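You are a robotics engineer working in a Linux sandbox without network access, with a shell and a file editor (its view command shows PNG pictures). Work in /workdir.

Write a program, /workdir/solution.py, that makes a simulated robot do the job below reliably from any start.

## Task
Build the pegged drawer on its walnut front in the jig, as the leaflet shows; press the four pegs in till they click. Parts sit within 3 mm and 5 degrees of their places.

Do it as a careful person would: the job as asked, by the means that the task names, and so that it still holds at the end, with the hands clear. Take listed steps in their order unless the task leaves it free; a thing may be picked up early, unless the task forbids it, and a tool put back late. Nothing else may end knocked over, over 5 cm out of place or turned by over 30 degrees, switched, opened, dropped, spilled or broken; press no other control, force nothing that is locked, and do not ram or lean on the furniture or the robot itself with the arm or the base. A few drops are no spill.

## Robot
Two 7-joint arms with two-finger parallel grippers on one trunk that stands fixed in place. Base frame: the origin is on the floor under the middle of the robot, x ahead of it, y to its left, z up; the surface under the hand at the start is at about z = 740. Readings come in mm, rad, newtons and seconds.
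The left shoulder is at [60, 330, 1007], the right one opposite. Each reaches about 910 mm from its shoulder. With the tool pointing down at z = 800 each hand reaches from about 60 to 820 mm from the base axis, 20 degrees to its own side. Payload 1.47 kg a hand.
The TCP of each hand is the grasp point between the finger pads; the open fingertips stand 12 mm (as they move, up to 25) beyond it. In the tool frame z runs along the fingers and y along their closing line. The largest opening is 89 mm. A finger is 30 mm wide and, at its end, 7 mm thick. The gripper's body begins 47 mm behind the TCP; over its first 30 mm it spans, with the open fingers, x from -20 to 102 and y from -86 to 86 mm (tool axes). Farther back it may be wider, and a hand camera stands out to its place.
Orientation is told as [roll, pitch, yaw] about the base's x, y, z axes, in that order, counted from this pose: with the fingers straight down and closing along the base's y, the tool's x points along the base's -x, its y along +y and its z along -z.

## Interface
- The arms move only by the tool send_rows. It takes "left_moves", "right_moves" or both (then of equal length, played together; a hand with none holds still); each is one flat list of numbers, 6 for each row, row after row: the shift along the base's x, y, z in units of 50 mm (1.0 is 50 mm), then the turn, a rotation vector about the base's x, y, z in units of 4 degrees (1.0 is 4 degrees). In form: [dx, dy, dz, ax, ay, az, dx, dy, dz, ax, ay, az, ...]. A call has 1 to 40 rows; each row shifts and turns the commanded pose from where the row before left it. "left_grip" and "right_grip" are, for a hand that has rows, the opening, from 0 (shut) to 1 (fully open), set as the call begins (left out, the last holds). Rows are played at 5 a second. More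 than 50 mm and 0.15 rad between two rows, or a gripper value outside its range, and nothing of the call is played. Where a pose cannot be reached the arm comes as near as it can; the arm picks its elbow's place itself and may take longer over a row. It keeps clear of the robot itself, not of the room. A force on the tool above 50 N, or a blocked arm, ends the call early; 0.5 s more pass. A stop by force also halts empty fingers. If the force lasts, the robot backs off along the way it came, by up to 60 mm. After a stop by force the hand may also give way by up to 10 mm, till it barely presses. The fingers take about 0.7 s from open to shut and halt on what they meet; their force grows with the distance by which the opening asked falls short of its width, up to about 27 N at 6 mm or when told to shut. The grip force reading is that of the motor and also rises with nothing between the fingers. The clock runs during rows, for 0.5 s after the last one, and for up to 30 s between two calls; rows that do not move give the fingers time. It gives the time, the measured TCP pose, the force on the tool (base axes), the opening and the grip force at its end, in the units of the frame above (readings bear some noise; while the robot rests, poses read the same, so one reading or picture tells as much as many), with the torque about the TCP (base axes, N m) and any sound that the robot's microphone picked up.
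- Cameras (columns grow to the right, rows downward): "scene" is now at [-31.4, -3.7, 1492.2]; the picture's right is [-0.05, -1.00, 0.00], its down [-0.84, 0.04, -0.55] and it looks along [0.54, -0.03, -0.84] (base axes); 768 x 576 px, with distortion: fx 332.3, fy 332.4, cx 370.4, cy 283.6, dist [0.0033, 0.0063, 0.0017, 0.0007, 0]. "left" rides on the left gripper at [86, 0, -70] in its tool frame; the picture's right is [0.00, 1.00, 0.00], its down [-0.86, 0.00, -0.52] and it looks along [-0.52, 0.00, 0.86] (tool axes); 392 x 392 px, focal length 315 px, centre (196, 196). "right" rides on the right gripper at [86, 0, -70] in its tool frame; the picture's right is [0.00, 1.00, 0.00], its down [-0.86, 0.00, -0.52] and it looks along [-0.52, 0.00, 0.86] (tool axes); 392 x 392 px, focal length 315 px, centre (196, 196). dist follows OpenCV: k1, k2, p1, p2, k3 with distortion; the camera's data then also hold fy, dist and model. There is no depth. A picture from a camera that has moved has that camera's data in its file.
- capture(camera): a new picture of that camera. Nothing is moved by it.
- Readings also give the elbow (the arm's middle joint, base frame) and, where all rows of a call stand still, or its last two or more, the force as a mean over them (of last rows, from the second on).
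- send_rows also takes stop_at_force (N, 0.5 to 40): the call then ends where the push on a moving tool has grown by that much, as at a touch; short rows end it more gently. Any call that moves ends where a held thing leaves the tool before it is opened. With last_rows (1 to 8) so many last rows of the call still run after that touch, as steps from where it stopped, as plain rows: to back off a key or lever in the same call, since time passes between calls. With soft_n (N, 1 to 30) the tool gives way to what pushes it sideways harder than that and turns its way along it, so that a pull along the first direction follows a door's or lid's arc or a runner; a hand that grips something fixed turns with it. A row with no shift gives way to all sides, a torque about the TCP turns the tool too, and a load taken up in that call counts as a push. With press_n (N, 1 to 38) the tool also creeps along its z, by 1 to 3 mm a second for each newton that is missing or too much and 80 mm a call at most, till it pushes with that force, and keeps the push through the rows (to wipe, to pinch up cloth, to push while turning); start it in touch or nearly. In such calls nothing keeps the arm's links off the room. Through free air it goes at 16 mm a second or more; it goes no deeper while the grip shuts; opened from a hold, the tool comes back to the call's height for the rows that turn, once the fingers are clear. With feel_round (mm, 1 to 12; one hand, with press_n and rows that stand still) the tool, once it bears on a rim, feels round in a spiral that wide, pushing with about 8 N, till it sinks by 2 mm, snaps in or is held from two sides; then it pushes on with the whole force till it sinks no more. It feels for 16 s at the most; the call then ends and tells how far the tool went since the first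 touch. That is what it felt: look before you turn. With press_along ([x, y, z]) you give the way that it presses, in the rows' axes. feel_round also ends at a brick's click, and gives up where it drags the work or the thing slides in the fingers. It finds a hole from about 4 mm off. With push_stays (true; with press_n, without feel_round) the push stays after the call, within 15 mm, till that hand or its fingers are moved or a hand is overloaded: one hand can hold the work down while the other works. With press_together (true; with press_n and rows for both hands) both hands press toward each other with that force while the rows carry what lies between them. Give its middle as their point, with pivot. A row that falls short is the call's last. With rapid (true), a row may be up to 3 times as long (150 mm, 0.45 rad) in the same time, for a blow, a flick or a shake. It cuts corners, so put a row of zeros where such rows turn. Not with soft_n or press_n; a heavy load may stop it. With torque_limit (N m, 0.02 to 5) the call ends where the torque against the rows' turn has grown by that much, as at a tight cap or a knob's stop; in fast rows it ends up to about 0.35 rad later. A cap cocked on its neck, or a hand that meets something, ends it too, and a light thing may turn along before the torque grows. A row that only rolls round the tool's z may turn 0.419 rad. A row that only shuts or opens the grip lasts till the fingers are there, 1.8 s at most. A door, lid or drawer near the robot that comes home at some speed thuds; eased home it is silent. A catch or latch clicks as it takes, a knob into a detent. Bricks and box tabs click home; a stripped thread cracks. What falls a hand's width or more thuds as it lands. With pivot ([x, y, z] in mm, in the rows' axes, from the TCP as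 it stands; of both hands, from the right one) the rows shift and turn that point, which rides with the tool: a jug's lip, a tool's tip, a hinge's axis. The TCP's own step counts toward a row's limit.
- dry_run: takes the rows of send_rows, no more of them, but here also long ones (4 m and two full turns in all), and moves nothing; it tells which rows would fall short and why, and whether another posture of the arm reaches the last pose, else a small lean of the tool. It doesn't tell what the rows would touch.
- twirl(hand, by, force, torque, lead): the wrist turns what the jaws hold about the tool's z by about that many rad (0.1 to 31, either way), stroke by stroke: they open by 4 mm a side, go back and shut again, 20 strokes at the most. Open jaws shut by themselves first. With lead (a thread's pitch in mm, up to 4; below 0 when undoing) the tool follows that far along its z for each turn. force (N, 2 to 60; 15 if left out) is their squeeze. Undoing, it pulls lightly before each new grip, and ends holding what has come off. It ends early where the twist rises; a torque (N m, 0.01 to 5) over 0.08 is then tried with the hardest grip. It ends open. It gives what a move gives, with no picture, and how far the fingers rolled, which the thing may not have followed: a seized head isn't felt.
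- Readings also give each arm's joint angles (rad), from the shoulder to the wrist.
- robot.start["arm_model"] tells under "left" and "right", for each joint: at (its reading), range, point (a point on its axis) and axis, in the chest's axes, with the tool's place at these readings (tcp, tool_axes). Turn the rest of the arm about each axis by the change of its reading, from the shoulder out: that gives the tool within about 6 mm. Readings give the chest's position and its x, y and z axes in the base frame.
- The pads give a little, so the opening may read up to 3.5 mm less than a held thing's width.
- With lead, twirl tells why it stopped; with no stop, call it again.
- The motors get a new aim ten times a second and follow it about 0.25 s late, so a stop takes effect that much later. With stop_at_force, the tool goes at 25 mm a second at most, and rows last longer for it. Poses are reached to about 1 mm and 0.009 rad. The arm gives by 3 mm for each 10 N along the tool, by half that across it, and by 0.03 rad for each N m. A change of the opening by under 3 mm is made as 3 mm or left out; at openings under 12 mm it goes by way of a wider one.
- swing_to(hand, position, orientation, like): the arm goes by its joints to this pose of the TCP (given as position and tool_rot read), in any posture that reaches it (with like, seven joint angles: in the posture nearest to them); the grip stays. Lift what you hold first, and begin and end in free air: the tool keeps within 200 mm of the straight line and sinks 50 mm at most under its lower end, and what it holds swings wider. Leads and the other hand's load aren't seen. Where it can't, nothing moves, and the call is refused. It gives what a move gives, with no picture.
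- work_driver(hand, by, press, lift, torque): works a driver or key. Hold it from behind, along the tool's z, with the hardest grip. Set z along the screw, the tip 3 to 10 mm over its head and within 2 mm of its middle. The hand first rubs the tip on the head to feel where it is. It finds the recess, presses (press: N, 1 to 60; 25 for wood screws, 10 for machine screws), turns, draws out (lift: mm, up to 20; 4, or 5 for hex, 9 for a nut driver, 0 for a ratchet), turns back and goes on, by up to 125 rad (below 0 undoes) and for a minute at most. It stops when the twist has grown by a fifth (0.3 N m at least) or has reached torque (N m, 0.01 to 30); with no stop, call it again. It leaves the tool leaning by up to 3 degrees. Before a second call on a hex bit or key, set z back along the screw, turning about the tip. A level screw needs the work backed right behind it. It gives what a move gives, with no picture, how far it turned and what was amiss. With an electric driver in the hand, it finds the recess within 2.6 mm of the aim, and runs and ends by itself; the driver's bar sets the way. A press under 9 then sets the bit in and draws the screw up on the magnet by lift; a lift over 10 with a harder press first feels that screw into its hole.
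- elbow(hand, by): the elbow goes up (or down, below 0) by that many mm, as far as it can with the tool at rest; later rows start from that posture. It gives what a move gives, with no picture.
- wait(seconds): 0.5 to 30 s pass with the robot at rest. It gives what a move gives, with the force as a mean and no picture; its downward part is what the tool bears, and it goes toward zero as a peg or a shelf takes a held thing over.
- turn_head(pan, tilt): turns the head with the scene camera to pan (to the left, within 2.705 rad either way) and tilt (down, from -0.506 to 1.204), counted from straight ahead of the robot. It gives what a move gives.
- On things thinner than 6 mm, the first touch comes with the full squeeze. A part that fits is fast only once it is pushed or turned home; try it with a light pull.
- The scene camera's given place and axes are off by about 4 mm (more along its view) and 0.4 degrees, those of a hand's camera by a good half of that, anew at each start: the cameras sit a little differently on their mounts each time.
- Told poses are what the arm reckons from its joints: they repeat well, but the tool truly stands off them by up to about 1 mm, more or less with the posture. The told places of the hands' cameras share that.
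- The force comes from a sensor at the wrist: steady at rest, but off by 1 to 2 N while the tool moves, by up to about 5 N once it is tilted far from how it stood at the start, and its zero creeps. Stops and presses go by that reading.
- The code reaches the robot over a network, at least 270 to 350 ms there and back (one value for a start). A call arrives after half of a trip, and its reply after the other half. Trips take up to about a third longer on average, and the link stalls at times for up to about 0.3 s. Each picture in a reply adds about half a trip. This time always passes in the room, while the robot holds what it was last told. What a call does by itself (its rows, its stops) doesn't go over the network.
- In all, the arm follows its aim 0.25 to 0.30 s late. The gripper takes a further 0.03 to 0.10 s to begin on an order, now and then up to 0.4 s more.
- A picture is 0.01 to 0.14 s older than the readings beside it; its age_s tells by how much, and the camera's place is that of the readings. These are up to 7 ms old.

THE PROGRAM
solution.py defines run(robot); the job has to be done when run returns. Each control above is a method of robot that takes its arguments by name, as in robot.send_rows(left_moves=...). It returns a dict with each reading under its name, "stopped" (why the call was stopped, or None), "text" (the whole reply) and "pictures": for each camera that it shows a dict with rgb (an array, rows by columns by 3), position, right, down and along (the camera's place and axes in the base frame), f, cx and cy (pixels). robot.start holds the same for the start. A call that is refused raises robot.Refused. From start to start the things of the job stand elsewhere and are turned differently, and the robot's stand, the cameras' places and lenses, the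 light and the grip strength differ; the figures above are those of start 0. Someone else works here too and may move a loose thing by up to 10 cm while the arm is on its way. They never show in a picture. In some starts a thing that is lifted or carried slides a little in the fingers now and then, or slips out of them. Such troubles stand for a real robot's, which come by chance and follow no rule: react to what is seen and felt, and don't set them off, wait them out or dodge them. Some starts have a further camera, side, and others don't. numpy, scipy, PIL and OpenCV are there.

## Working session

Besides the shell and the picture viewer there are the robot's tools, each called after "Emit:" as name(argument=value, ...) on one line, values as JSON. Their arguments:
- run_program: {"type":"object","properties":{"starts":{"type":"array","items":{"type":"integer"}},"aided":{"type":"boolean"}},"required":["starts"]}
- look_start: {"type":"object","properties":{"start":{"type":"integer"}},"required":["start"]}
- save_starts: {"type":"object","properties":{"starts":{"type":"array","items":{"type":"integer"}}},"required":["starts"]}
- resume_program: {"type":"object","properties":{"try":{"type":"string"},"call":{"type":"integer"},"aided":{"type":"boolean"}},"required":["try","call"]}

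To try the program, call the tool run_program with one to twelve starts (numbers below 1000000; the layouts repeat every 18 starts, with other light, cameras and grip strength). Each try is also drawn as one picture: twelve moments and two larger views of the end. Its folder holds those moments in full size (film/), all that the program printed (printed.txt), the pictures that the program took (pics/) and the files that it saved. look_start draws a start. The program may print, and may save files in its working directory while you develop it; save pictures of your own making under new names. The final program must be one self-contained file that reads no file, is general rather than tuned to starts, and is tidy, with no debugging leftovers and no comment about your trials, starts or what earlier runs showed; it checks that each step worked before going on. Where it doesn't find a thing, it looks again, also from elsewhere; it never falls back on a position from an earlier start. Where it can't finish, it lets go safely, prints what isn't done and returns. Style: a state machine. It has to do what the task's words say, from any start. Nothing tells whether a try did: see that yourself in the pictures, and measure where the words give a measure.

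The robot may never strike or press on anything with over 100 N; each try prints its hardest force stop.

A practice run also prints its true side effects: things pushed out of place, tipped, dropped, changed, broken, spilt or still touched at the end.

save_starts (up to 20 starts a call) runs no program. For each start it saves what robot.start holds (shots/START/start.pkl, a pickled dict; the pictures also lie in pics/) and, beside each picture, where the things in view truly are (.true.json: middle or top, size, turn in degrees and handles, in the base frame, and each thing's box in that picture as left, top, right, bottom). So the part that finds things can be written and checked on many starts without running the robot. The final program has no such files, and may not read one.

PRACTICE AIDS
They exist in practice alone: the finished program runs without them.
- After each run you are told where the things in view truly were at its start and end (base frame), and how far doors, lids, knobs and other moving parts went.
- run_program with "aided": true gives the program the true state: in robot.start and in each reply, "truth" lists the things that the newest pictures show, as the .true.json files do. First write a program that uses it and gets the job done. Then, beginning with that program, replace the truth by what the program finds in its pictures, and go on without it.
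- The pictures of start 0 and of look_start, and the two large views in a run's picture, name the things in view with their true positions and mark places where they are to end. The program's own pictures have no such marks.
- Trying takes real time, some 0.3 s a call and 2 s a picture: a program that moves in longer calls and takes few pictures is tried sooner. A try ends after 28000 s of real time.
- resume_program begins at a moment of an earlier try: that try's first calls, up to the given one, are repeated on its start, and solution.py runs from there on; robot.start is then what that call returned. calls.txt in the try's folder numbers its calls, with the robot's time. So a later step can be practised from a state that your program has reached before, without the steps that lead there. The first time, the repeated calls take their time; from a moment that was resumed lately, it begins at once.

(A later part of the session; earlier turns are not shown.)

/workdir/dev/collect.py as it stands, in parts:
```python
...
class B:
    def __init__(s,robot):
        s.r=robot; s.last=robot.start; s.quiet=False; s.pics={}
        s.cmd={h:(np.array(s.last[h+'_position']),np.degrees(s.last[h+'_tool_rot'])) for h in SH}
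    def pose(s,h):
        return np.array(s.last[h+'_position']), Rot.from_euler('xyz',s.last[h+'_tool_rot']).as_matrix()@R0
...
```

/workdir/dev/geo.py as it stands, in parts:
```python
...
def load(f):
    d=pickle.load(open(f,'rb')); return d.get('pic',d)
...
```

View /workdir/tmp/m.png

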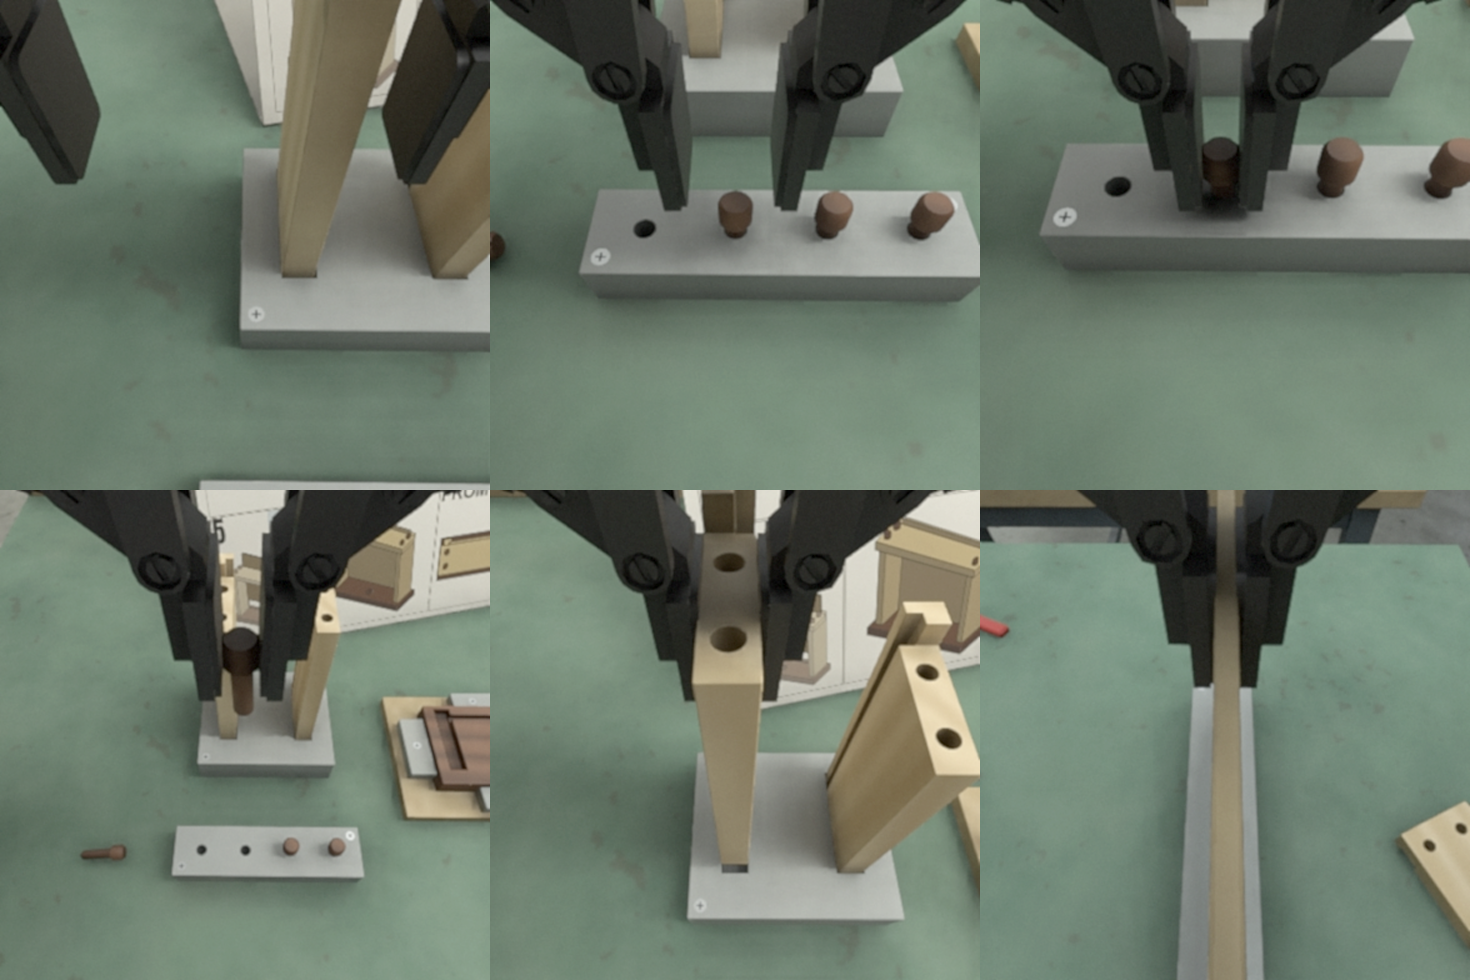

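```bash
cd /workdir && cut -c1-260 runs/011_start4/printed.txt | head -20; grep -n -i "left the\|lost\|slip" runs/*/calls.txt | cut -c1-260 | head -20
```

```text
 l cmd [530. 160. 900.] [ 0.  0. 90.] err [ 0.3  0.4 -0.9] [    5     3 -1163] F [-0.2, 0.3, -0.5] w 88.8 t 28.8  
 l cmd [530. 160. 900.] [  0.   0. 180.] err [ 0.3  0.3 -0.6] [   -1     3 -2735] F [-0.4, -0.1, 0.2] w 88.8 t 30.4  
 l cmd [530. 160. 900.] [  0.   0. 250.] err [ 0.3  0.3 -0.6] [   2   -2 2327] F [-0.2, 0.1, 0.0] w 88.8 t 32.1  
 l cmd [490. 160. 900.] [ 0. 25. 90.] err [ 0.2 -0.3  0.1] [  -2  980 2113] F [0.0, 0.4, -0.2] w 88.8 t 37.9  
 l cmd [530. 160. 880.] [  0. -20.   0.] err [0.4 0.2 0. ] [-798   -4 2187] F [0.3, 0.2, 0.3] w 88.8 t 42.2  
 l cmd [490. 160. 900.] [ 0. 25.  0.] err [-0.2 -0.2  0.3] [ 979    3 2109] F [0.1, 0.3, -0.1] w 88.8 t 45.0  
 l cmd [ 510.  160. 1000.] [0. 0. 0.] err [-0.4 -0.2  0. ] [  -1   -2 2328] F [-0.1, 0.2, -0.4] w 88.8 t 47.4  
 l cmd [ 535.  380. 1000.] [0. 0. 0.] err [ 0.1  0.  -0.6] [   1    2 2325] F [0.4, 0.0, 0.4] w 88.8 t 49.3  
 l cmd [565. 415. 960.] [0. 0. 0.] err [ 0.   0.2 -0.8] [  -4    4 2327] F [-0.4, -0.1, 0.0] w 35.1 t 51.4  
 l cmd [565. 415. 897.] [0. 0. 0.] err [ 2.   1.5 13.2] [ -22  -13 2328] F [-0.7, -0.8, 19.8] w 57.3 t 53.8  
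 l cmd [565. 415. 897.] [0. 0. 0.] err [1.2 1.1 8.1] [ -17   -7 2326] F [-1.7, -0.5, 12.7] w 63.3 t 60.3  
 l cmd [565. 415. 942.] [0. 0. 0.] err [  0.3   0.7 -19.6] [ -11   -9 2332] F [-3.5, -0.9, 13.1] w 39.6 t 62.8 stopped in row 4 (left hand): the held thing left the tool; the comman 
LOST side 0 [([2, 2, -17], 1)] [([566.0, 417.0, 832.0], -90.0, 1)]
 l cmd [565.3 415.7 922.4] [ -1.   0. 134.] err [ 0.8  2.8 10.5] [-2  2  1] F [-1.6, 0.1, 2.6] w 36.0 t 66.3  
 l cmd [ 565.  415. 1000.] [0. 0. 0.] err [  0.   -0.9 -14. ] [ 11  -3 264] F [-0.3, 0.0, 0.1] w 36.0 t 70.8  
 l cmd [ 342.  299. 1000.] [0. 0. 0.] err [ -0.3  -0.7 -14.2] [ 17  -5 262] F [0.2, 0.3, 0.1] w 88.8 t 73.0  
 l cmd [ 352.  299. 1000.] [0. 0. 0.] err [  0.3  -0.3 -14. ] [ 16  -2 264] F [0.1, -0.2, -0.4] w 88.8 t 74.6  
 l cmd [352. 299. 830.] [0. 0. 0.] err [  0.   -0.2 -13.9] [ 16  -2 264] F [-0.3, 0.3, -0.2] w 88.8 t 76.5  
 l cmd [ 352.  299. 1000.] [0. 0. 0.] err [ -0.1  -0.1 -14.1] [ 15  -5 264] F [0.0, 0.3, -0.3] w 88.5 t 78.8  
 l cmd [ 430.  434. 1000.] [0. 0. 0.] err [  0.3  -1.3 -14.1] [ 14   0 262] F [-0.2, 0.1, 0.0] w 88.8 t 81.2  
```

```bash
mkdir -p /workdir/src && cd /workdir && cat > src/a_geometry.py <<'EOF'
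"""Build the pegged drawer on its front in the jig.

The parts are found in the head camera's picture and then measured by fitting their edges in the
pictures of the hand cameras. While one hand seats a part, the other one watches the joint.
Lengths are in mm and forces in N; angles are in degrees unless a name says rad.
"""
import itertools

import cv2
import numpy as np
from scipy.spatial import cKDTree
from scipy.spatial.transform import Rotation

X, Y, Z = np.eye(3)
TABLE = 740.0


class Trouble(Exception):
    """A step did not work as planned."""


# ---------------------------------------------------------------- geometry

def norm(vector):
    return np.linalg.norm(vector, axis=-1)


def unit(vector):
    return vector / np.maximum(norm(vector), 1e-9)[..., None]


def turn(vector):
    """The rotation matrix of a rotation vector in degrees."""
    return Rotation.from_rotvec(np.radians(vector)).as_matrix()


def turn_of(matrix):
    return np.degrees(Rotation.from_matrix(matrix).as_rotvec())


def turn_between(a, b):
    """The shortest rotation vector that takes direction a to direction b."""
    axis = np.cross(a, b)
    return unit(axis) * np.degrees(np.arctan2(norm(axis), np.dot(a, b)))


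def angle_between(a, b):
    return np.degrees(np.arctan2(norm(np.cross(a, b)), np.dot(a, b)))


def heading(vector):
    return np.degrees(np.arctan2(vector[1], vector[0]))


def level(angle):
    """The level direction with that heading."""
    return turn(angle * Z) @ X


def wrap(angle):
    return (angle + 180) % 360 - 180


def span(half, step):
    count = int(round(half / step))
    return np.arange(-count, count + 1) * step


class Pose:
    """A rigid placement with origin p and axes R. Calling it places points; adding shifts it."""

    def __init__(self, p=(0, 0, 0), R=None):
        self.p = np.array(p, float)
        self.R = np.eye(3) if R is None else np.array(R, float)

    def __call__(self, points):
        return np.asarray(points, float) @ self.R.T + self.p

    def __matmul__(self, other):
        return Pose(self(other.p), self.R @ other.R)

    def __add__(self, shift):
        return Pose(self.p + shift, self.R)

    def local(self, points):
        return (np.asarray(points, float) - self.p) @ self.R

    def inverse(self):
        return Pose(-self.p @ self.R, self.R.T)

    def turned(self, vector, about=None):
        about = self.p if about is None else about
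        R = turn(vector)
        return Pose(about + R @ (self.p - about), R @ self.R)

    def stepped(self, step, frame):
        """This pose after a shift and turn (six numbers) along and about the axes of frame."""
        return self.turned(frame.R @ step[3:], frame.p) + frame.R @ step[:3]

    def way_to(self, other):
        return other.p - self.p, turn_of(other.R @ self.R.T)

    def near(self, other, shift, angle):
        way = self.way_to(other)
        return norm(way[0]) <= shift and norm(way[1]) <= angle

    def blend(self, other, share):
        shift, rotation = self.way_to(other)
        return self.turned(share * rotation) + share * shift


def placed(point, yaw=0.0):
    return Pose(point, turn(yaw * Z))


def lattice(low, high, step):
    """Points on the faces of a box, at most step apart."""
    marks = [np.linspace(a, b, int(np.ceil((b - a) / step)) + 1) for a, b in zip(low, high)]
    points = np.stack(np.meshgrid(*marks), -1).reshape(-1, 3)
    return points[((points == low) | (points == high)).any(1)]


def circle(centre, radius):
    """Points and tangents of a level circle."""
    angles = np.linspace(0, 2 * np.pi, int(5 * radius), endpoint=False)
    out = np.stack([np.cos(angles), np.sin(angles), 0 * angles], 1)
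    return centre + radius * out, np.cross(Z, out)


class Block:
    """A box (x0, x1, y0, y1, z0, z1) with disjoint boxes cut from it and holes (x, y, z, radius)."""

    def __init__(self, box, cuts=(), holes=()):
        self.boxes = np.array([box, *cuts], float).reshape(-1, 3, 2)
        self.low, self.high = self.boxes[0].T
        self.holes = np.array(holes, float).reshape(-1, 4)
        self.sampled = None

    def solid(self, points):
        within = ((points[..., None, :] > self.boxes[..., 0]) & (points[..., None, :] < self.boxes[..., 1])).all(-1)
        return within[..., 0] & ~within[..., 1:].any(-1)

    def edges(self, eye):
        """Points and tangents along the sharp edges."""
        if self.sampled is None:
            marks = [np.unique(self.boxes[:, k]) for k in range(3)]
            pieces = [circle(hole[:3], hole[3]) for hole in self.holes]
            for k in range(3):
                along, first, second = np.roll(np.eye(3), -k, 0)
                steps = np.arange(self.low[k] + 0.53, self.high[k], 1.0)[:, None] * along
                for a, b in itertools.product(marks[(k + 1) % 3], marks[(k + 2) % 3]):
                    points = steps + a * first + b * second
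                    filled = sum(self.solid(points + 0.01 * (i * first + j * second)).astype(int)
                                 for i in (-1, 1) for j in (-1, 1))
                    points = points[filled % 2 == 1]
                    pieces.append((points, 0 * points + along))
            self.sampled = tuple(np.vstack(piece) for piece in zip(*pieces))
        return self.sampled

    def passage(self, points, eye):
        """How far the sight line from each point to the eye runs through the material."""
        rays = eye - points
        rays = np.where(abs(rays) < 1e-9, 1e-9, rays)
        cross = (self.boxes[None] - points[:, None, :, None]) / rays[:, None, :, None]
        inside = (cross.max(3).min(2).clip(0, 1) - cross.min(3).max(2).clip(0, 1)).clip(0)
        return (inside[:, 0] - inside[:, 1:].sum(1)) * norm(rays)

    def distance(self, points):
        out = np.maximum(self.low - points, points - self.high)
        return norm(out.clip(0)) + out.max(-1).clip(None, 0)


class Turned:
    """A solid of revolution about z, given by the (z, radius) corners of its profile."""

    def __init__(self, profile, rims):
        self.heights, self.radii = np.array(profile, float).T
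        self.low = np.array([-self.radii.max(), -self.radii.max(), self.heights[0]])
        self.high = np.array([self.radii.max(), self.radii.max(), self.heights[-1]])
        self.rims = [circle(self.heights[i] * Z, self.radii[i]) for i in rims]

    def radius(self, height):
        return np.interp(height, self.heights, self.radii, left=0, right=0)

    def edges(self, eye):
        """Points and tangents along the rims and along the outline as the eye sees it."""
        heights = np.arange(self.low[2] + 0.5, self.high[2], 1.0)
        heights = heights[abs(self.radius(heights + 0.4) - self.radius(heights - 0.4)) < 0.1]
        across = self.radius(heights)[:, None] * unit(np.cross(Z, eye))
        pieces = self.rims + [(heights[:, None] * Z + way * across, 0 * across + Z) for way in (-1, 1)]
        return tuple(np.vstack(piece) for piece in zip(*pieces))

    def passage(self, points, eye):
        rays = unit(eye - points)
        reach = norm(self.high - self.low) / 2
        nearest = (((self.low + self.high) / 2 - points) * rays).sum(1)
        steps = nearest[:, None] + span(reach, 0.5)
        trail = points[:, None] + steps[..., None] * rays[:, None]
        return 0.5 * ((norm(trail[..., :2]) < self.radius(trail[..., 2]) - 0.1) & (steps > 0)).sum(1)

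    def distance(self, points):
        height = points[..., 2].clip(self.low[2], self.high[2])
        return np.hypot((norm(points[..., :2]) - self.radius(height)).clip(0), points[..., 2] - height)


class Body:
    """A shape at a pose."""

    def __init__(self, name, shape, pose=None):
        self.name, self.shape, self.pose = name, shape, pose

    def middle(self):
        return self.pose((self.shape.low + self.shape.high) / 2)

    def corners(self):
        return self.pose(list(itertools.product(*zip(self.shape.low, self.shape.high))))

    def distance(self, points):
        return self.shape.distance(self.pose.local(points))


# ---------------------------------------------------------------- the drawer's parts
# Each part's axes are those of the finished drawer: x toward the grooves, y along the front, z up.

PITCH = 107.5               # from the drawer's middle to the middle of a side
HOUSING_DEPTH = 9.0
SHOULDER = 161.0            # the height of a side under the back
PEG_LENGTH = 38.0
PEG_ROWS = (-15.0, 13.5)    # the pegs' places along x, from the middle of the front

FRONT = Block((-42, 42, -125, 125, -18, 0),
              [(-28.6, 38.6, way * PITCH - 8.1, way * PITCH + 8.1, -HOUSING_DEPTH, 0) for way in (-1, 1)]
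              + [(26, 32, 8.1 - PITCH, PITCH - 8.1, -6, 0)], [(-12, 0, 0, 12)])
SIDES = {way: Block((-33, 33, -7.5, 7.5, 0, 171),
                    [(-33, 21, -7.5, 7.5, SHOULDER, 171), (21, 27, *sorted((-7.5 * way, -1.5 * way)), 0, 171)],
                    [(row - 5, 0, SHOULDER, 4.3) for row in PEG_ROWS]) for way in (1, -1)}
BACK = Block((-29, 29, -122, 122, -15, 0),
             [(-25.6, 29, way * PITCH - 8.1, way * PITCH + 8.1, -15, -10) for way in (-1, 1)],
             [(row + 3, way * PITCH, z, 4.3) for row in PEG_ROWS for way in (-1, 1) for z in (0, -10)])
BOTTOM = Block((-2.5, 2.5, -105.5, 105.5, -89, 89))
PEG = Turned([(0, 3), (1.5, 4), (25, 4), (25.01, 6.5), (36.5, 6.5), (PEG_LENGTH, 5.5)], rims=(0, 3, 5))
EOF
cat > src/b_vision.py <<'EOF'


# ---------------------------------------------------------------- pictures

class View:
    """A picture with its camera. Pixel centres lie at whole numbers."""

    def __init__(self, picture, mount=None, screens=()):
        self.pose = Pose(picture['position'], Rotation.from_matrix(
            np.array([picture['right'], picture['down'], picture['along']]).T).as_matrix())
        if mount is not None:
            self.pose = self.pose @ mount
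        self.focal = np.array([picture['f'], picture.get('fy', picture['f'])])
        self.centre = np.array([picture['cx'], picture['cy']]) - 0.5
        self.screens = list(screens)
        image = np.ascontiguousarray(picture['rgb'])
        if picture.get('dist') is not None:
            lens = np.array([[self.focal[0], 0, self.centre[0]], [0, self.focal[1], self.centre[1]], [0, 0, 1]])
            image = cv2.undistort(image, lens, np.array(picture['dist'], float))
        self.image = image.astype(np.float32)
        self.size = np.array(image.shape[1::-1])
        self.slopes = {}

    def project(self, points):
        local = self.pose.local(points)
        return self.centre + self.focal * local[..., :2] / np.maximum(local[..., 2:], 1)

    def ray(self, pixels):
        flat = (np.asarray(pixels, float) - self.centre) / self.focal
        return unit(np.concatenate([flat, np.ones_like(flat[..., :1])], -1)) @ self.pose.R.T

    def land(self, pixels, height):
        """Where the pixels' rays meet that height."""
        rays = self.ray(pixels)
        return self.pose.p + rays * (height - self.pose.p[2]) / rays[..., 2:]

    def frames(self, points, margin=3):
        pixels = self.project(points)
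        return ((pixels > margin) & (pixels < self.size - 1 - margin)).all(-1) & (self.pose.local(points)[..., 2] > 20)

    def shows(self, points, bodies):
        """Which points lie in the picture with none of the bodies or grippers before them."""
        shown = self.frames(points)
        for body in [*bodies, *self.screens]:
            shown[shown] = body.shape.passage(body.pose.local(points[shown]), body.pose.local(self.pose.p)) < 0.6
        return shown

    def contrast(self, pixels, normals, blur):
        """How sharply the colour changes at the pixels along the normals, against the brightness there."""
        if blur not in self.slopes:
            smooth = np.sqrt(cv2.GaussianBlur(self.image, (0, 0), blur) + 10)
            self.slopes[blur] = [cv2.Scharr(smooth, -1, *way, scale=np.hypot(blur, 0.7) / 32) for way in ((1, 0), (0, 1))]
        across, down = (sample(slope, pixels, cv2.INTER_CUBIC) for slope in self.slopes[blur])
        return norm(across * normals[..., :1] + down * normals[..., 1:])


def sample(image, pixels, method=cv2.INTER_LINEAR):
    flat = np.asarray(pixels, np.float32).reshape(-1, 2)
    padded = np.resize(flat, (len(flat) // 1024 + 1, 1024, 2))
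    values = cv2.remap(image, padded, None, method)
    return values.reshape(-1, *image.shape[2:])[:len(flat)].reshape(*pixels.shape[:-1], *image.shape[2:])


def picture_normals(view, points, tangents):
    along = view.project(points + 0.5 * tangents) - view.project(points - 0.5 * tangents)
    return unit(along)[..., ::-1] * (-1, 1), norm(along)


def outline(view, body, others=(), spacing=2.5):
    """Points and tangents of the body's edges that the view shows, clear of one another."""
    points, tangents = body.shape.edges(body.pose.local(view.pose.p))
    points, tangents = body.pose(points), tangents @ body.pose.R.T
    shown = view.shows(points, [body] + [other for other in others if other is not body])
    points, tangents = points[shown], tangents[shown]
    if len(points) < 2:
        return points, tangents
    pixels = view.project(points)
    normals, _ = picture_normals(view, points, tangents)
    keep = np.ones(len(points), bool)
    i, j = cKDTree(pixels).query_pairs(2.2, output_type='ndarray').T
    crowded = abs(((pixels[i] - pixels[j]) * normals[i]).sum(1)) > 0.7
    keep[i[crowded]] = keep[j[crowded]] = False
    _, first = np.unique(np.floor(pixels[keep] / spacing), axis=0, return_index=True)
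    return points[keep][first], tangents[keep][first]


EDGE = 0.10     # the least contrast that counts as an edge


def edge_offsets(view, points, tangents, reach):
    """For each point, the normal in the picture and how far along it the best edge lies (nan: none)."""
    normals, _ = picture_normals(view, points, tangents)
    steps = span(reach + 0.5, 0.5)
    trail = view.project(points)[:, None] + steps[:, None] * normals[:, None]
    sideways = normals[:, None, ::-1] * (1, -1)
    profile = sum(view.contrast(trail + k * sideways, normals[:, None], 0.7) for k in (-1, 0, 1)) / 3
    before, here, after = profile[:, :-2], profile[:, 1:-1], profile[:, 2:]
    merit = np.sqrt(here) * np.exp(-(steps[1:-1] / reach) ** 2) * ((here >= before) & (here > after) & (here > EDGE))
    best = np.arange(len(points)), merit.argmax(1)
    bend = np.minimum(before[best] - 2 * here[best] + after[best], -1e-9)
    offsets = steps[1:-1][best[1]] + 0.25 * (before[best] - after[best]) / bend
    return normals, np.where(merit[best] > 0, offsets, np.nan), here[best]


def agreement(views, body, others=()):
    """The share of the body's visible edges that the pictures confirm, and the number of points tried."""
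    offsets = np.concatenate([edge_offsets(view, *outline(view, body, others), 1.5)[1] for view in views])
    return (np.mean(abs(offsets) < 0.8) if len(offsets) else 0.0), len(offsets)


def search(views, body, others, frame, ranges):
    """Move the body to the best of a grid of poses; ranges gives (half width, step) for axes 0..5 of frame."""
    steps = np.zeros((1, 6))
    for axis, (half, step) in ranges.items():
        steps = (steps[:, None] + span(half, step)[:, None] * np.eye(6)[axis]).reshape(-1, 6)
    turns = turn(steps[:, 3:] @ frame.R.T)
    score = np.zeros(len(steps))
    for view in views:
        points, tangents = outline(view, body, others)
        if not len(points):
            continue
        thinned = slice(None, None, len(points) // 250 + 1)
        points, tangents = points[thinned], tangents[thinned]
        normals, _ = picture_normals(view, points, tangents)
        for chunk in np.array_split(np.arange(len(steps)), len(steps) // 1000 + 1):
            moved = (points - frame.p) @ turns[chunk].transpose(0, 2, 1) + frame(steps[chunk, :3])[:, None]
            contrast = view.contrast(view.project(moved), normals, 1.2)
            score[chunk] += thinned.step * (contrast / (contrast + 4 * EDGE)).sum(1)
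    body.pose = body.pose.stepped(steps[score.argmax()], frame)


POSTURE_PLAY = np.array([0.4, 0.4, 0.4, 0.08, 0.08, 0.08])
MOUNT_PLAY = np.array([3, 3, 3, 0.4, 0.4, 0.4])


def adjust(views, freedom, others=(), reaches=(4, 3, 2, 1.5, 1.5), mount_play=MOUNT_PLAY * 1e-3):
    """Fit bodies and cameras to the edges in the pictures; returns the shift common to the cameras.

    freedom maps each body to a frame and to how far it may be off along and about that frame's axes.
    """
    bodies = list(freedom)
    scenery = bodies + [other for other in others if other not in freedom]
    play = np.concatenate([freedom[body][1] for body in bodies] + [POSTURE_PLAY] * len(views) + [mount_play])
    state = np.zeros(len(play))
    parts = state.reshape(-1, 6)
    starts = [thing.pose for thing in bodies + views]

    def leverage(pull, points, frame):
        return np.hstack([pull @ frame.R, np.radians(np.cross(points - frame.p, pull)) @ frame.R])

    for reach in reaches:
        rows, offsets, weights = [np.zeros((0, len(play)))], [[]], [[]]
        for (v, view), (b, body) in itertools.product(enumerate(views, len(bodies)), enumerate(bodies)):
            points, tangents = outline(view, body, scenery)
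            normals, offset, contrast = edge_offsets(view, points, tangents, reach)
            found = ~np.isnan(offset)
            points, normals = points[found], normals[found]
            pull = np.stack([((view.project(points + 0.5 * axis) - view.project(points - 0.5 * axis)) * normals).sum(1)
                             for axis in (X, Y, Z)], 1)
            row = np.zeros((len(points), len(parts), 6))
            frame = freedom[body][0]
            row[:, b] = leverage(pull, points, frame + frame.R @ parts[b, :3])
            row[:, v] = row[:, -1] = -leverage(pull, points, view.pose)
            rows.append(row.reshape(len(points), len(play)))
            offsets.append(offset[found])
            weights.append(contrast[found] / (contrast[found] + 3 * EDGE))
        rows, offsets, weights = np.vstack(rows), np.concatenate(offsets), np.concatenate(weights)
        change = np.zeros(len(play))
        for tolerance in reach * np.array([0.6, 0.4, 0.3, 0.25]):
            weighted = rows.T * (2 * weights / (1 + ((offsets - rows @ change) / tolerance) ** 2))
            change = np.linalg.solve(weighted @ rows + np.diag(play ** -2), weighted @ offsets - state / play ** 2)
        state += change
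        for k, body in enumerate(bodies):
            body.pose = starts[k].stepped(parts[k], freedom[body][0])
        for k, view in enumerate(views, len(bodies)):
            view.pose = starts[k].stepped(parts[k] + parts[-1], starts[k])
    return Pose(parts[-1, :3], turn(parts[-1, 3:]))


# ---------------------------------------------------------------- the gripper's outline

def fingertip(width):
    """How far the fingertips stand beyond the TCP at that opening."""
    return np.interp(width, (0, 27, 45, 58, 71, 80, 89), (25, 24.3, 22.8, 21, 18, 15.3, 12))


def gripper_boxes(width):
    """Boxes in the tool frame that cover the gripper, the camera's housing last."""
    tip, half = fingertip(width), width / 2
    finger = [(4, 7, tip - 5, tip), (10, 7, tip - 10, tip - 5), (15, 8, tip - 18, tip - 10), (15, 13, tip - 38, tip - 18)]
    boxes = [(-x, x, *sorted((way * half, way * (half + y))), z0, z1) for x, y, z0, z1 in finger for way in (-1, 1)]
    for way in (-1, 1):
        boxes.append((-20, 20, *sorted((way * (half + 2), way * (half + 26))), tip - 62, tip - 38))
        boxes.append((-20, 20, *sorted((way * 15, way * max(half + 42, 62))), -85, tip - 62))
    return boxes + [(-40, 40, -60, 60, -160, -75), (40, 103, -24, 24, -110, -47)]
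EOF
cat > dev/lib.py <<'EOF'
import sys,pickle,glob,json,os
exec(''.join(open(f).read() for f in sorted(glob.glob('/workdir/src/[a-z]_*.py'))))
np.set_printoptions(precision=2,suppress=True,linewidth=170)
def tool_of(read,h): return Pose(read[h+'_position'],Rotation.from_euler('xyz',read[h+'_tool_rot']).as_matrix()@np.diag([-1.,1,-1]))
def mkview(d,mount=None):
    scr=[]
    for h in('left','right'):
        bx=gripper_boxes(d['read'][h+'_width'])
        scr+=[Body('g',Block(b),tool_of(d['read'],h)) for b in (bx[:-1] if h==d['cam'] else bx)]
    return View(d['pic'],mount,scr)
def draw(view,bodies,others=(),s=2,crop=None,gamma=0.75,flip=True):
    im=(255*(view.image[:,:,::-1]/255)**gamma).astype(np.uint8)
    im=cv2.resize(im,None,fx=s,fy=s,interpolation=cv2.INTER_CUBIC)
    for b in bodies:
        P,T=outline(view,b,list(bodies)+list(others))
        if not len(P): continue
        n,o,c=edge_offsets(view,P,T,1.5)
        for q,oo in zip(view.project(P),o):
            col=(255,0,0) if np.isnan(oo) else (0,255,0) if abs(oo)<0.5 else (0,0,255)
            cv2.circle(im,tuple(np.round(((q+0.5)*s-0.5)*16).astype(int)),10,col,-1,cv2.LINE_AA,4)
    if crop is not None:
        c,h=crop; c=(view.project(c)*s).astype(int); im=cv2.getRectSubPix(im,(2*h,2*h),tuple(map(float,c)))
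    return im[::-1,::-1].copy() if flip and view.size[0]==392 else im
def tile(ims,cols,out='/workdir/tmp/m.png'):
    H=max(i.shape[0] for i in ims);W=max(i.shape[1] for i in ims)
    ims=[cv2.copyMakeBorder(i,0,H-i.shape[0],0,W-i.shape[1],0) for i in ims]
    while len(ims)%cols: ims.append(ims[0]*0)
    cv2.imwrite(out,np.vstack([np.hstack(ims[i:i+cols]) for i in range(0,len(ims),cols)]))
def show(p): return np.r_[p.p,turn_of(p.R)]
def edge_stats(views,body,others=(),minn=12):
    """mean offset of each straight edge, as mm along the two axes across it (least squares over the views)"""
    acc={}
    for view in views:
        P,T=outline(view,body,others)
        if not len(P): continue
        n,o,c=edge_offsets(view,P,T,2)
        L=body.pose.local(P); Tl=T@body.pose.R
        pull=np.stack([((view.project(P+0.5*a)-view.project(P-0.5*a))*n).sum(1) for a in body.pose.R.T],1)
        for l,t,oo,g in zip(L,Tl,o,pull):
            k=np.argmax(abs(t))
            if abs(t[k])<0.9999 or np.isnan(oo): continue
            key=('xyz'[k],)+tuple(float(round(l[j],1)) for j in range(3) if j!=k)
            acc.setdefault(key,[]).append((np.delete(g,k),oo))
    for key,v in sorted(acc.items()):
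        if len(v)<minn: continue
        A=np.array([a for a,_ in v]);b=np.array([a for _,a in v]); w=np.ones(len(b))
        for _ in range(4):
            x=np.linalg.solve(A.T*w@A+np.eye(2)*0.05*len(b),A.T*w@b); w=1/(1+((b-A@x)/0.4)**2)
        print(key,len(v),x,'rms %.2f'%np.median(abs(b-A@x)))
EOF
cat > tmp/t1.py <<'EOF'
exec(open('/workdir/dev/lib.py').read())
import time
for s,F in ((0,(480,-50)),(4,(530,100)),(14,(580,-200))):
    P=pickle.load(open(f'runs/011_start{s}/pics.pkl','rb'))
    for h in('left','right'):
        t=time.time()
        V=[mkview(P[f'{h}_cal{i}']) for i in range(8)]
        front=Body('front',FRONT,placed((F[0]+5,F[1]-6,770),1))
        search(V[:1],front,[],front.pose,{0:(12,1),1:(12,1),5:(3,1)})
        V0=[v.pose for v in V]
        m=adjust(V,{front:(front.pose,np.array([5,5,1.,.1,.1,2]))},reaches=(6,4,3,2,1.5,1.5),mount_play=MOUNT_PLAY)
        print(s,h,show(front.pose),'mount',show(m),agreement(V,front),round(time.time()-t,1))
        if s==0: 
            print(np.array([show((v0@m).inverse()@v.pose) for v0,v in zip(V0,V)]))
            if h=='right': edge_stats(V,front); tile([draw(v,[front],s=1.8) for v in V[:4]],2)
EOF
python3 tmp/t1.py
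```

```text
0 left [479.23 -50.69 768.45  -0.07   0.16  -0.21] mount [-1.61  0.44 -3.34 -0.01  0.06 -0.04] (np.float64(0.8080454014354865), 5991) 1.6
[[ 0.01  0.1  -0.33 -0.05 -0.    0.  ]
 [ 0.12  0.07 -0.28 -0.02  0.04 -0.03]
 [-0.08  0.39  0.43 -0.01  0.   -0.02]
 [-0.03  0.18 -0.15 -0.04 -0.04  0.04]
 [ 0.17  0.15  0.01  0.05 -0.03  0.03]
 [-0.57 -1.04  1.62  0.16 -0.05 -0.01]
 [ 0.19  0.17 -0.67 -0.05  0.04 -0.07]
 [ 0.17 -0.01 -0.68 -0.03  0.04  0.05]]
0 right [480.29 -50.13 769.84   0.06   0.35  -0.01] mount [ 0.5  -1.26  2.07  0.08 -0.11 -0.13] (np.float64(0.7771270538474052), 6147) 1.5
[[-0.07  0.23 -0.47 -0.1  -0.01 -0.04]
 [-0.15  0.15 -0.73 -0.03 -0.03  0.04]
 [ 0.29 -0.33 -0.    0.05  0.03 -0.  ]
 [ 0.01  0.13  2.2   0.12  0.05  0.01]
 [-0.65 -0.19 -0.47  0.01 -0.09 -0.04]
 [ 0.69 -0.25  0.67 -0.    0.08 -0.  ]
 [ 0.03  0.17 -0.33  0.03 -0.04  0.07]
 [-0.14  0.07 -0.83 -0.07 -0.01 -0.04]]
('x', -125.0, -18.0) 58 [0. 0.] rms 0.06
('x', -125.0, 0.0) 369 [0.07 0.23] rms 0.14
('x', -115.6, -9.0) 208 [0.1  0.29] rms 0.15
('x', -115.6, 0.0) 261 [ 0.1  -0.26] rms 0.13
('x', -99.4, -9.0) 40 [-0.4  -0.08] rms 0.05
('x', -99.4, -0.0) 250 [-0.36 -0.03] rms 0.13
('x', 99.4, -0.0) 46 [0.24 0.66] rms 0.14
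('x', 115.6, -9.0) 54 [0.21 0.97] rms 0.24
('x', 115.6, 0.0) 55 [-0.28 -0.16] rms 0.08
('x', 125.0, -0.0) 70 [ 0.05 -0.02] rms 0.11
('y', -42.0, -18.0) 341 [0.5 0.1] rms 1.22
('y', -42.0, -0.0) 917 [-0.04  0.11] rms 0.14
('y', -28.6, -9.0) 17 [0.08 0.24] rms 0.41
('y', -28.6, 0.0) 73 [-0.08 -0.13] rms 0.33
('y', 26.0, -6.0) 176 [-0.08  0.29] rms 0.31
('y', 26.0, 0.0) 523 [0.29 0.26] rms 0.42
('y', 32.0, -6.0) 435 [-0.25 -0.22] rms 0.27
('y', 32.0, 0.0) 460 [-0.11 -0.34] rms 0.13
('y', 38.6, -9.0) 39 [-0.   0.3] rms 0.25
('y', 38.6, 0.0) 53 [-0.64 -0.2 ] rms 0.17
('y', 42.0, -18.0) 105 [-0.57  0.11] rms 0.22
('y', 42.0, 0.0) 850 [0.11 0.05] rms 0.13
('z', -42.0, -125.0) 26 [0.43 0.  ] rms 0.23
4 left [531.38  98.78 770.56  -0.07  -0.05  -0.19] mount [-0.22  1.26  1.09 -0.02  0.06  0.1 ] (np.float64(0.7803311929705982), 5918) 1.4
4 right [530.07 100.22 770.71   0.22   0.02  -0.17] mount [ 0.52 -0.64 -0.56 -0.06 -0.1  -0.07] (np.float64(0.8730964467005076), 6107) 1.5
14 left [ 579.82 -199.28  768.82   -0.08    0.03   -0.03] mount [-0.77  0.36 -2.22  0.04 -0.18  0.27] (np.float64(0.9071162598262309), 4834) 1.3
14 right [ 580.36 -199.76  770.4     0.12    0.01    0.05] mount [-0.96 -0.53  0.5   0.15  0.04  0.03] (np.float64(0.8870102422370346), 6151) 1.5
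```

View /workdir/tmp/m.png

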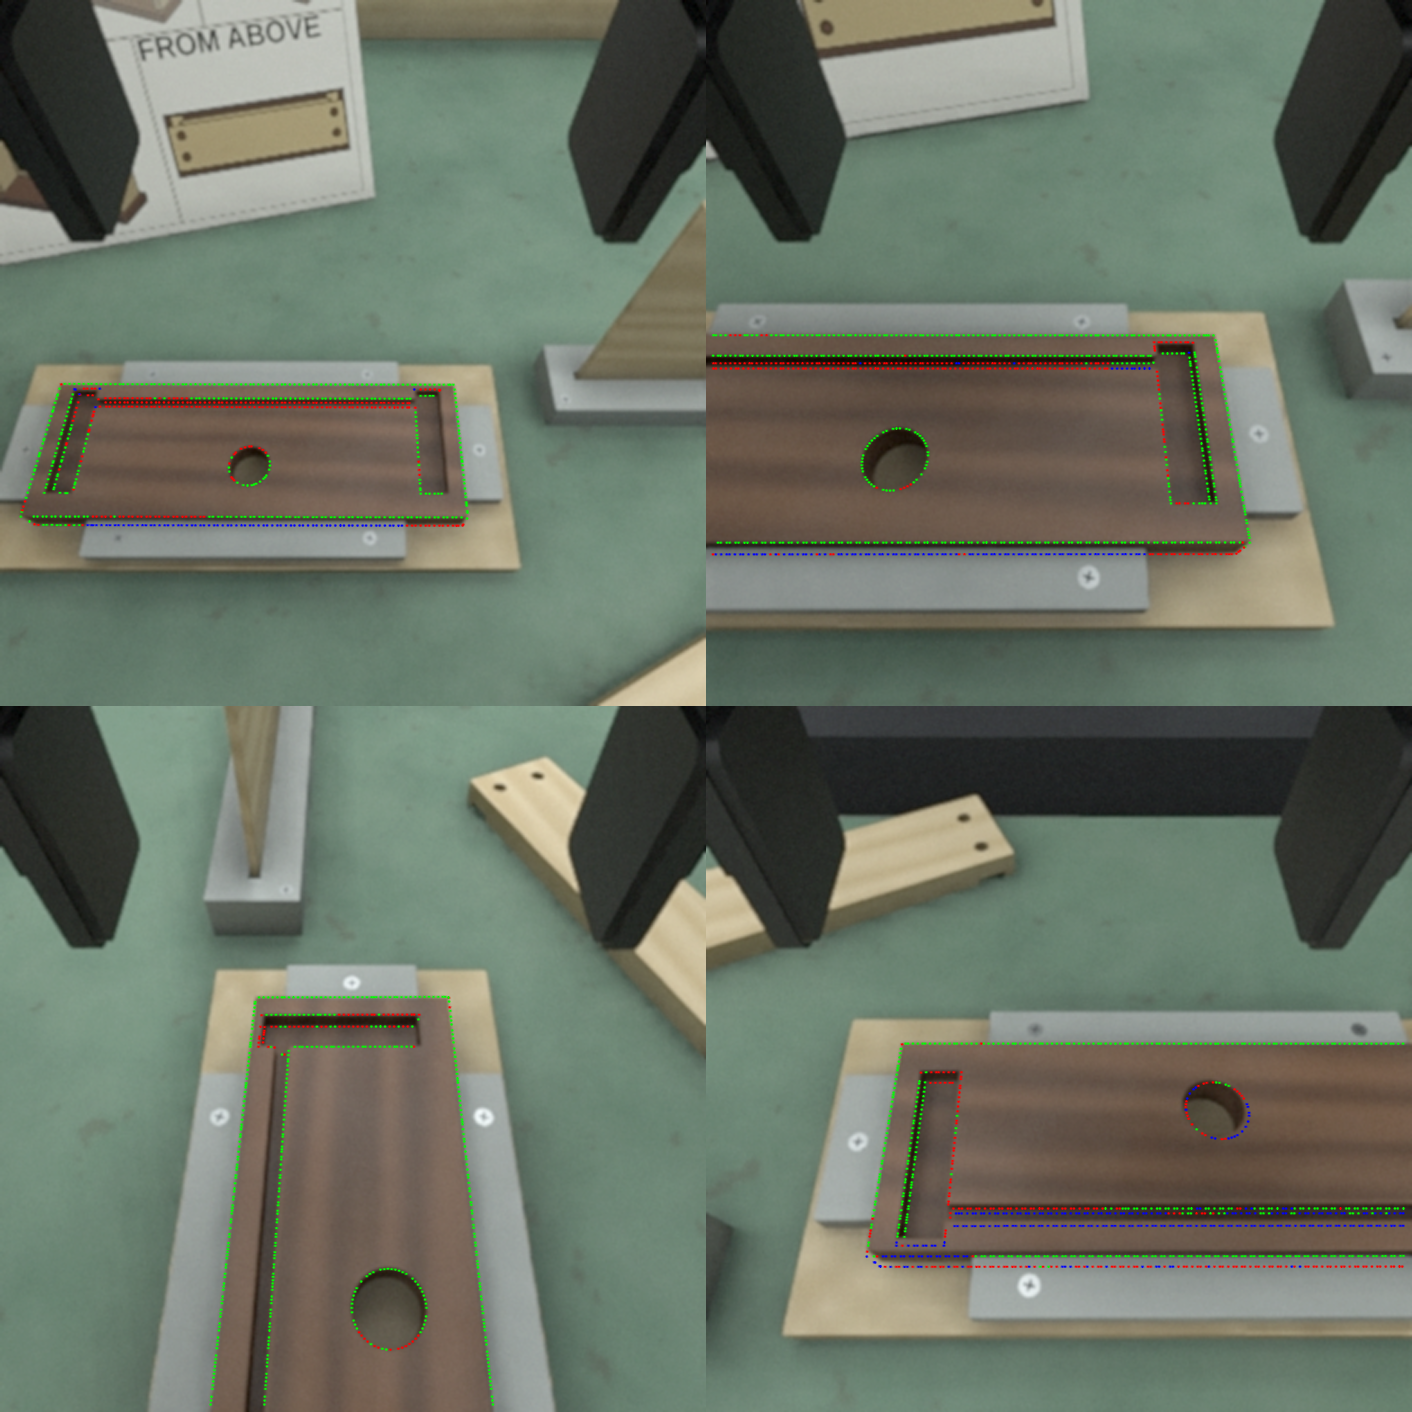

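```bash
cd /workdir && python3 - <<'EOF'
import re
s=open('src/b_vision.py').read()
a=s.index("    def contrast(self"); b=s.index("def sample(")
s=s[:a]+'''    def contrast(self, pixels, normals, blur):
        """How sharply the colour changes at the pixels along the normals."""
        if blur not in self.slopes:
            smooth = cv2.GaussianBlur(self.image, (0, 0), blur)
            self.slopes[blur] = [cv2.Scharr(smooth, -1, *way, scale=np.hypot(blur, 0.7) / 32) for way in ((1, 0), (0, 1))]
        across, down = (sample(slope, pixels, cv2.INTER_CUBIC) for slope in self.slopes[blur])
        return norm(across * normals[..., :1] + down * normals[..., 1:])

    def grain(self, pixels):
        """The least contrast that counts as an edge at these pixels."""
        return 0.2 * np.sqrt(sample(self.image, pixels).mean(-1) + 10)


'''+s[b:]
s=s.replace('''EDGE = 0.10     # the least contrast that counts as an edge


''','')
s=s.replace('''    profile = sum(view.contrast(trail + k * sideways, normals[:, None], 0.7) for k in (-1, 0, 1)) / 3
''','''    profile = sum(view.contrast(trail + k * sideways, normals[:, None], 0.7) for k in (-1, 0, 1)) / 3
    profile /= view.grain(trail).mean(1, keepdims=True)
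''')
s=s.replace("(here > EDGE)","(here > 1)")
s=s.replace('''            contrast = view.contrast(view.project(moved), normals, 1.2)
            score[chunk] += thinned.step * (contrast / (contrast + 4 * EDGE)).sum(1)''','''            pixels = view.project(moved)
            contrast = view.contrast(pixels, normals, 1.2) / view.grain(pixels)
            score[chunk] += thinned.step * (contrast / (contrast + 4)).sum(1)''')
s=s.replace("(contrast[found] + 3 * EDGE)","(contrast[found] + 3)")
s=s.replace('''

# ---------------------------------------------------------------- the gripper's outline''','''

def calibrate(views, front, others=()):
    """Fit the front, and how the camera sits on its mount, to views of the front from several sides."""
    corners = front.corners()
    marks, frame = front.pose.local(corners), front.pose
    told, seen = [view.pose for view in views], []
    for view in views:
        front.pose = frame
        search([view], front, others, frame, {0: (14, 1), 1: (14, 1), 5: (3, 1)})
        adjust([view], {front: (front.pose, np.array([3, 3, 3, 0.3, 0.3, 1]))}, others)
        seen.append(view.project(front.pose(marks)))
    play = np.concatenate([(20, 20, 1, 0.05, 0.05, 3), MOUNT_PLAY])

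    def misses(state):
        front.pose = frame.stepped(state[:6], frame)
        for view, pose in zip(views, told):
            view.pose = pose.stepped(state[6:], pose)
        return np.concatenate([state / play] + [(view.project(front.pose(marks)) - pixels).ravel()
                                                for view, pixels in zip(views, seen)])

    state = least_squares(misses, np.zeros(12), loss='soft_l1').x
    misses(state)
    rest = adjust(views, {front: (front.pose, play[:6])}, others, (3, 2, 1.5, 1.5), MOUNT_PLAY)
    return Pose(state[6:9], turn(state[9:])) @ rest


# ---------------------------------------------------------------- the gripper's outline''')
open('src/b_vision.py','w').write(s)
s=open('src/a_geometry.py').read()
s=s.replace("from scipy.spatial import cKDTree","from scipy.optimize import least_squares\nfrom scipy.spatial import cKDTree")
s=s.replace('''    """A box (x0, x1, y0, y1, z0, z1) with disjoint boxes cut from it and holes (x, y, z, radius)."""

    def __init__(self, box, cuts=(), holes=()):''','''    """A box (x0, x1, y0, y1, z0, z1) with disjoint boxes cut from it and holes (x, y, z, radius).

    Edges where the function vague is true are not looked for in pictures.
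    """

    def __init__(self, box, cuts=(), holes=(), vague=None):
        self.vague = vague''')
s=s.replace('''            self.sampled = tuple(np.vstack(piece) for piece in zip(*pieces))
        return self.sampled''','''            points, tangents = (np.vstack(piece) for piece in zip(*pieces))
            sharp = ~self.vague(*points.T) if self.vague else slice(None)
            self.sampled = points[sharp], tangents[sharp]
        return self.sampled''')
s=s.replace("[(-12, 0, 0, 12)])","[(-12, 0, 0, 12)], lambda x, y, z: z < -9.5)")
open('src/a_geometry.py','w').write(s)
EOF
cat > tmp/t1.py <<'EOF'
exec(open('/workdir/dev/lib.py').read())
import time
for s,F in ((0,(480,-50)),(4,(530,100)),(14,(580,-200))):
    P=pickle.load(open(f'runs/011_start{s}/pics.pkl','rb'))
    for h in('left','right'):
        t=time.time()
        V=[mkview(P[f'{h}_cal{i}']) for i in range(8)]
        front=Body('front',FRONT,placed((F[0]+5,F[1]-6,770),1))
        V0=[v.pose for v in V]
        m=calibrate(V,front)
        print(s,h,show(front.pose),'mount',show(m),'%.2f'%agreement(V,front)[0],round(time.time()-t,1), np.std([show((v0@m).inverse()@v.pose) for v0,v in zip(V0,V)],0))
        if h=='right' and s!=4: edge_stats(V,front,minn=30)
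EOF
python3 tmp/t1.py
```

```text
0 left [477.29 -51.35 770.12  -0.05  -0.15  -0.47] mount [-2.11  2.76 -1.99  0.32  0.25  0.27] 0.83 3.5 [0.53 0.43 1.35 0.11 0.07 0.05]
0 right [479.67 -50.38 770.35   0.06   0.04   0.01] mount [ 0.54 -2.39  1.14 -0.18 -0.17 -0.16] 0.90 3.1 [0.19 0.16 0.48 0.04 0.02 0.03]
('x', -125.0, 0.0) 378 [0.07 0.3 ] rms 0.13
('x', -115.6, -9.0) 213 [0.25 0.25] rms 0.16
('x', -115.6, 0.0) 262 [ 0.01 -0.22] rms 0.09
('x', -99.4, -9.0) 37 [-0.5 -0.1] rms 0.07
('x', -99.4, 0.0) 249 [-0.31 -0.19] rms 0.12
('x', 99.4, 0.0) 50 [0.16 0.61] rms 0.14
('x', 115.6, -9.0) 54 [0.09 0.94] rms 0.27
('x', 115.6, -0.0) 57 [-0.25 -0.06] rms 0.04
('x', 125.0, 0.0) 69 [0.04 0.09] rms 0.07
('y', -42.0, -0.0) 912 [0.01 0.02] rms 0.10
('y', -28.6, 0.0) 71 [-0.06 -0.31] rms 0.24
('y', 26.0, -6.0) 196 [ 0.05 -0.23] rms 0.14
('y', 26.0, 0.0) 534 [0.15 0.38] rms 0.23
('y', 32.0, -6.0) 396 [-0.27 -0.35] rms 0.26
('y', 32.0, -0.0) 558 [-0.14 -0.18] rms 0.11
('y', 38.6, -9.0) 49 [-0.22  0.27] rms 0.16
('y', 38.6, 0.0) 61 [-0.6  -0.05] rms 0.10
('y', 42.0, 0.0) 874 [0.05 0.1 ] rms 0.10
4 left [531.43  98.88 770.56  -0.07   0.07  -0.25] mount [ 0.69  0.82  1.65 -0.14 -0.13  0.11] 0.87 3.1 [0.08 0.16 0.19 0.04 0.01 0.08]
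4 right [530.08 100.14 771.57   0.15   0.02  -0.17] mount [ 0.49 -0.45 -1.16 -0.11 -0.09 -0.08] 0.94 3.3 [0.17 0.18 0.54 0.05 0.03 0.02]
14 left [ 579.6  -199.38  770.65   -0.05    0.05   -0.13] mount [-0.48  0.98 -3.56 -0.01 -0.26  0.37] 0.96 2.9 [0.21 0.28 0.43 0.04 0.04 0.04]
14 right [ 580.36 -199.87  770.72    0.09    0.03    0.07] mount [-1.06 -0.63  0.33  0.1   0.06  0.01] 0.94 3.4 [0.25 0.23 0.54 0.04 0.02 0.04]
('x', -125.0, 0.0) 377 [0.1  0.31] rms 0.12
('x', -115.6, -9.0) 211 [0.36 0.14] rms 0.11
('x', -115.6, 0.0) 268 [-0.03 -0.07] rms 0.05
('x', -99.4, -9.0) 40 [-0.31 -0.06] rms 0.05
('x', -99.4, 0.0) 250 [-0.14 -0.11] rms 0.16
('x', 99.4, 0.0) 46 [0.06 0.36] rms 0.07
('x', 115.6, -9.0) 54 [0.07 0.72] rms 0.16
('x', 115.6, -0.0) 55 [-0.14 -0.06] rms 0.04
('x', 125.0, -0.0) 69 [0.06 0.05] rms 0.07
('y', -42.0, -0.0) 922 [0.02 0.01] rms 0.08
('y', -28.6, -0.0) 73 [-0.16 -0.34] rms 0.29
('y', 26.0, -6.0) 197 [ 0.09 -0.69] rms 0.41
('y', 26.0, -0.0) 545 [-0.07  0.02] rms 0.15
('y', 32.0, -6.0) 442 [-0.12 -0.13] rms 0.16
('y', 32.0, 0.0) 557 [-0.  -0.1] rms 0.10
('y', 38.6, -9.0) 48 [-0.27  0.12] rms 0.08
('y', 38.6, -0.0) 68 [-0.49 -0.01] rms 0.10
('y', 42.0, -0.0) 869 [0.1  0.11] rms 0.13
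```

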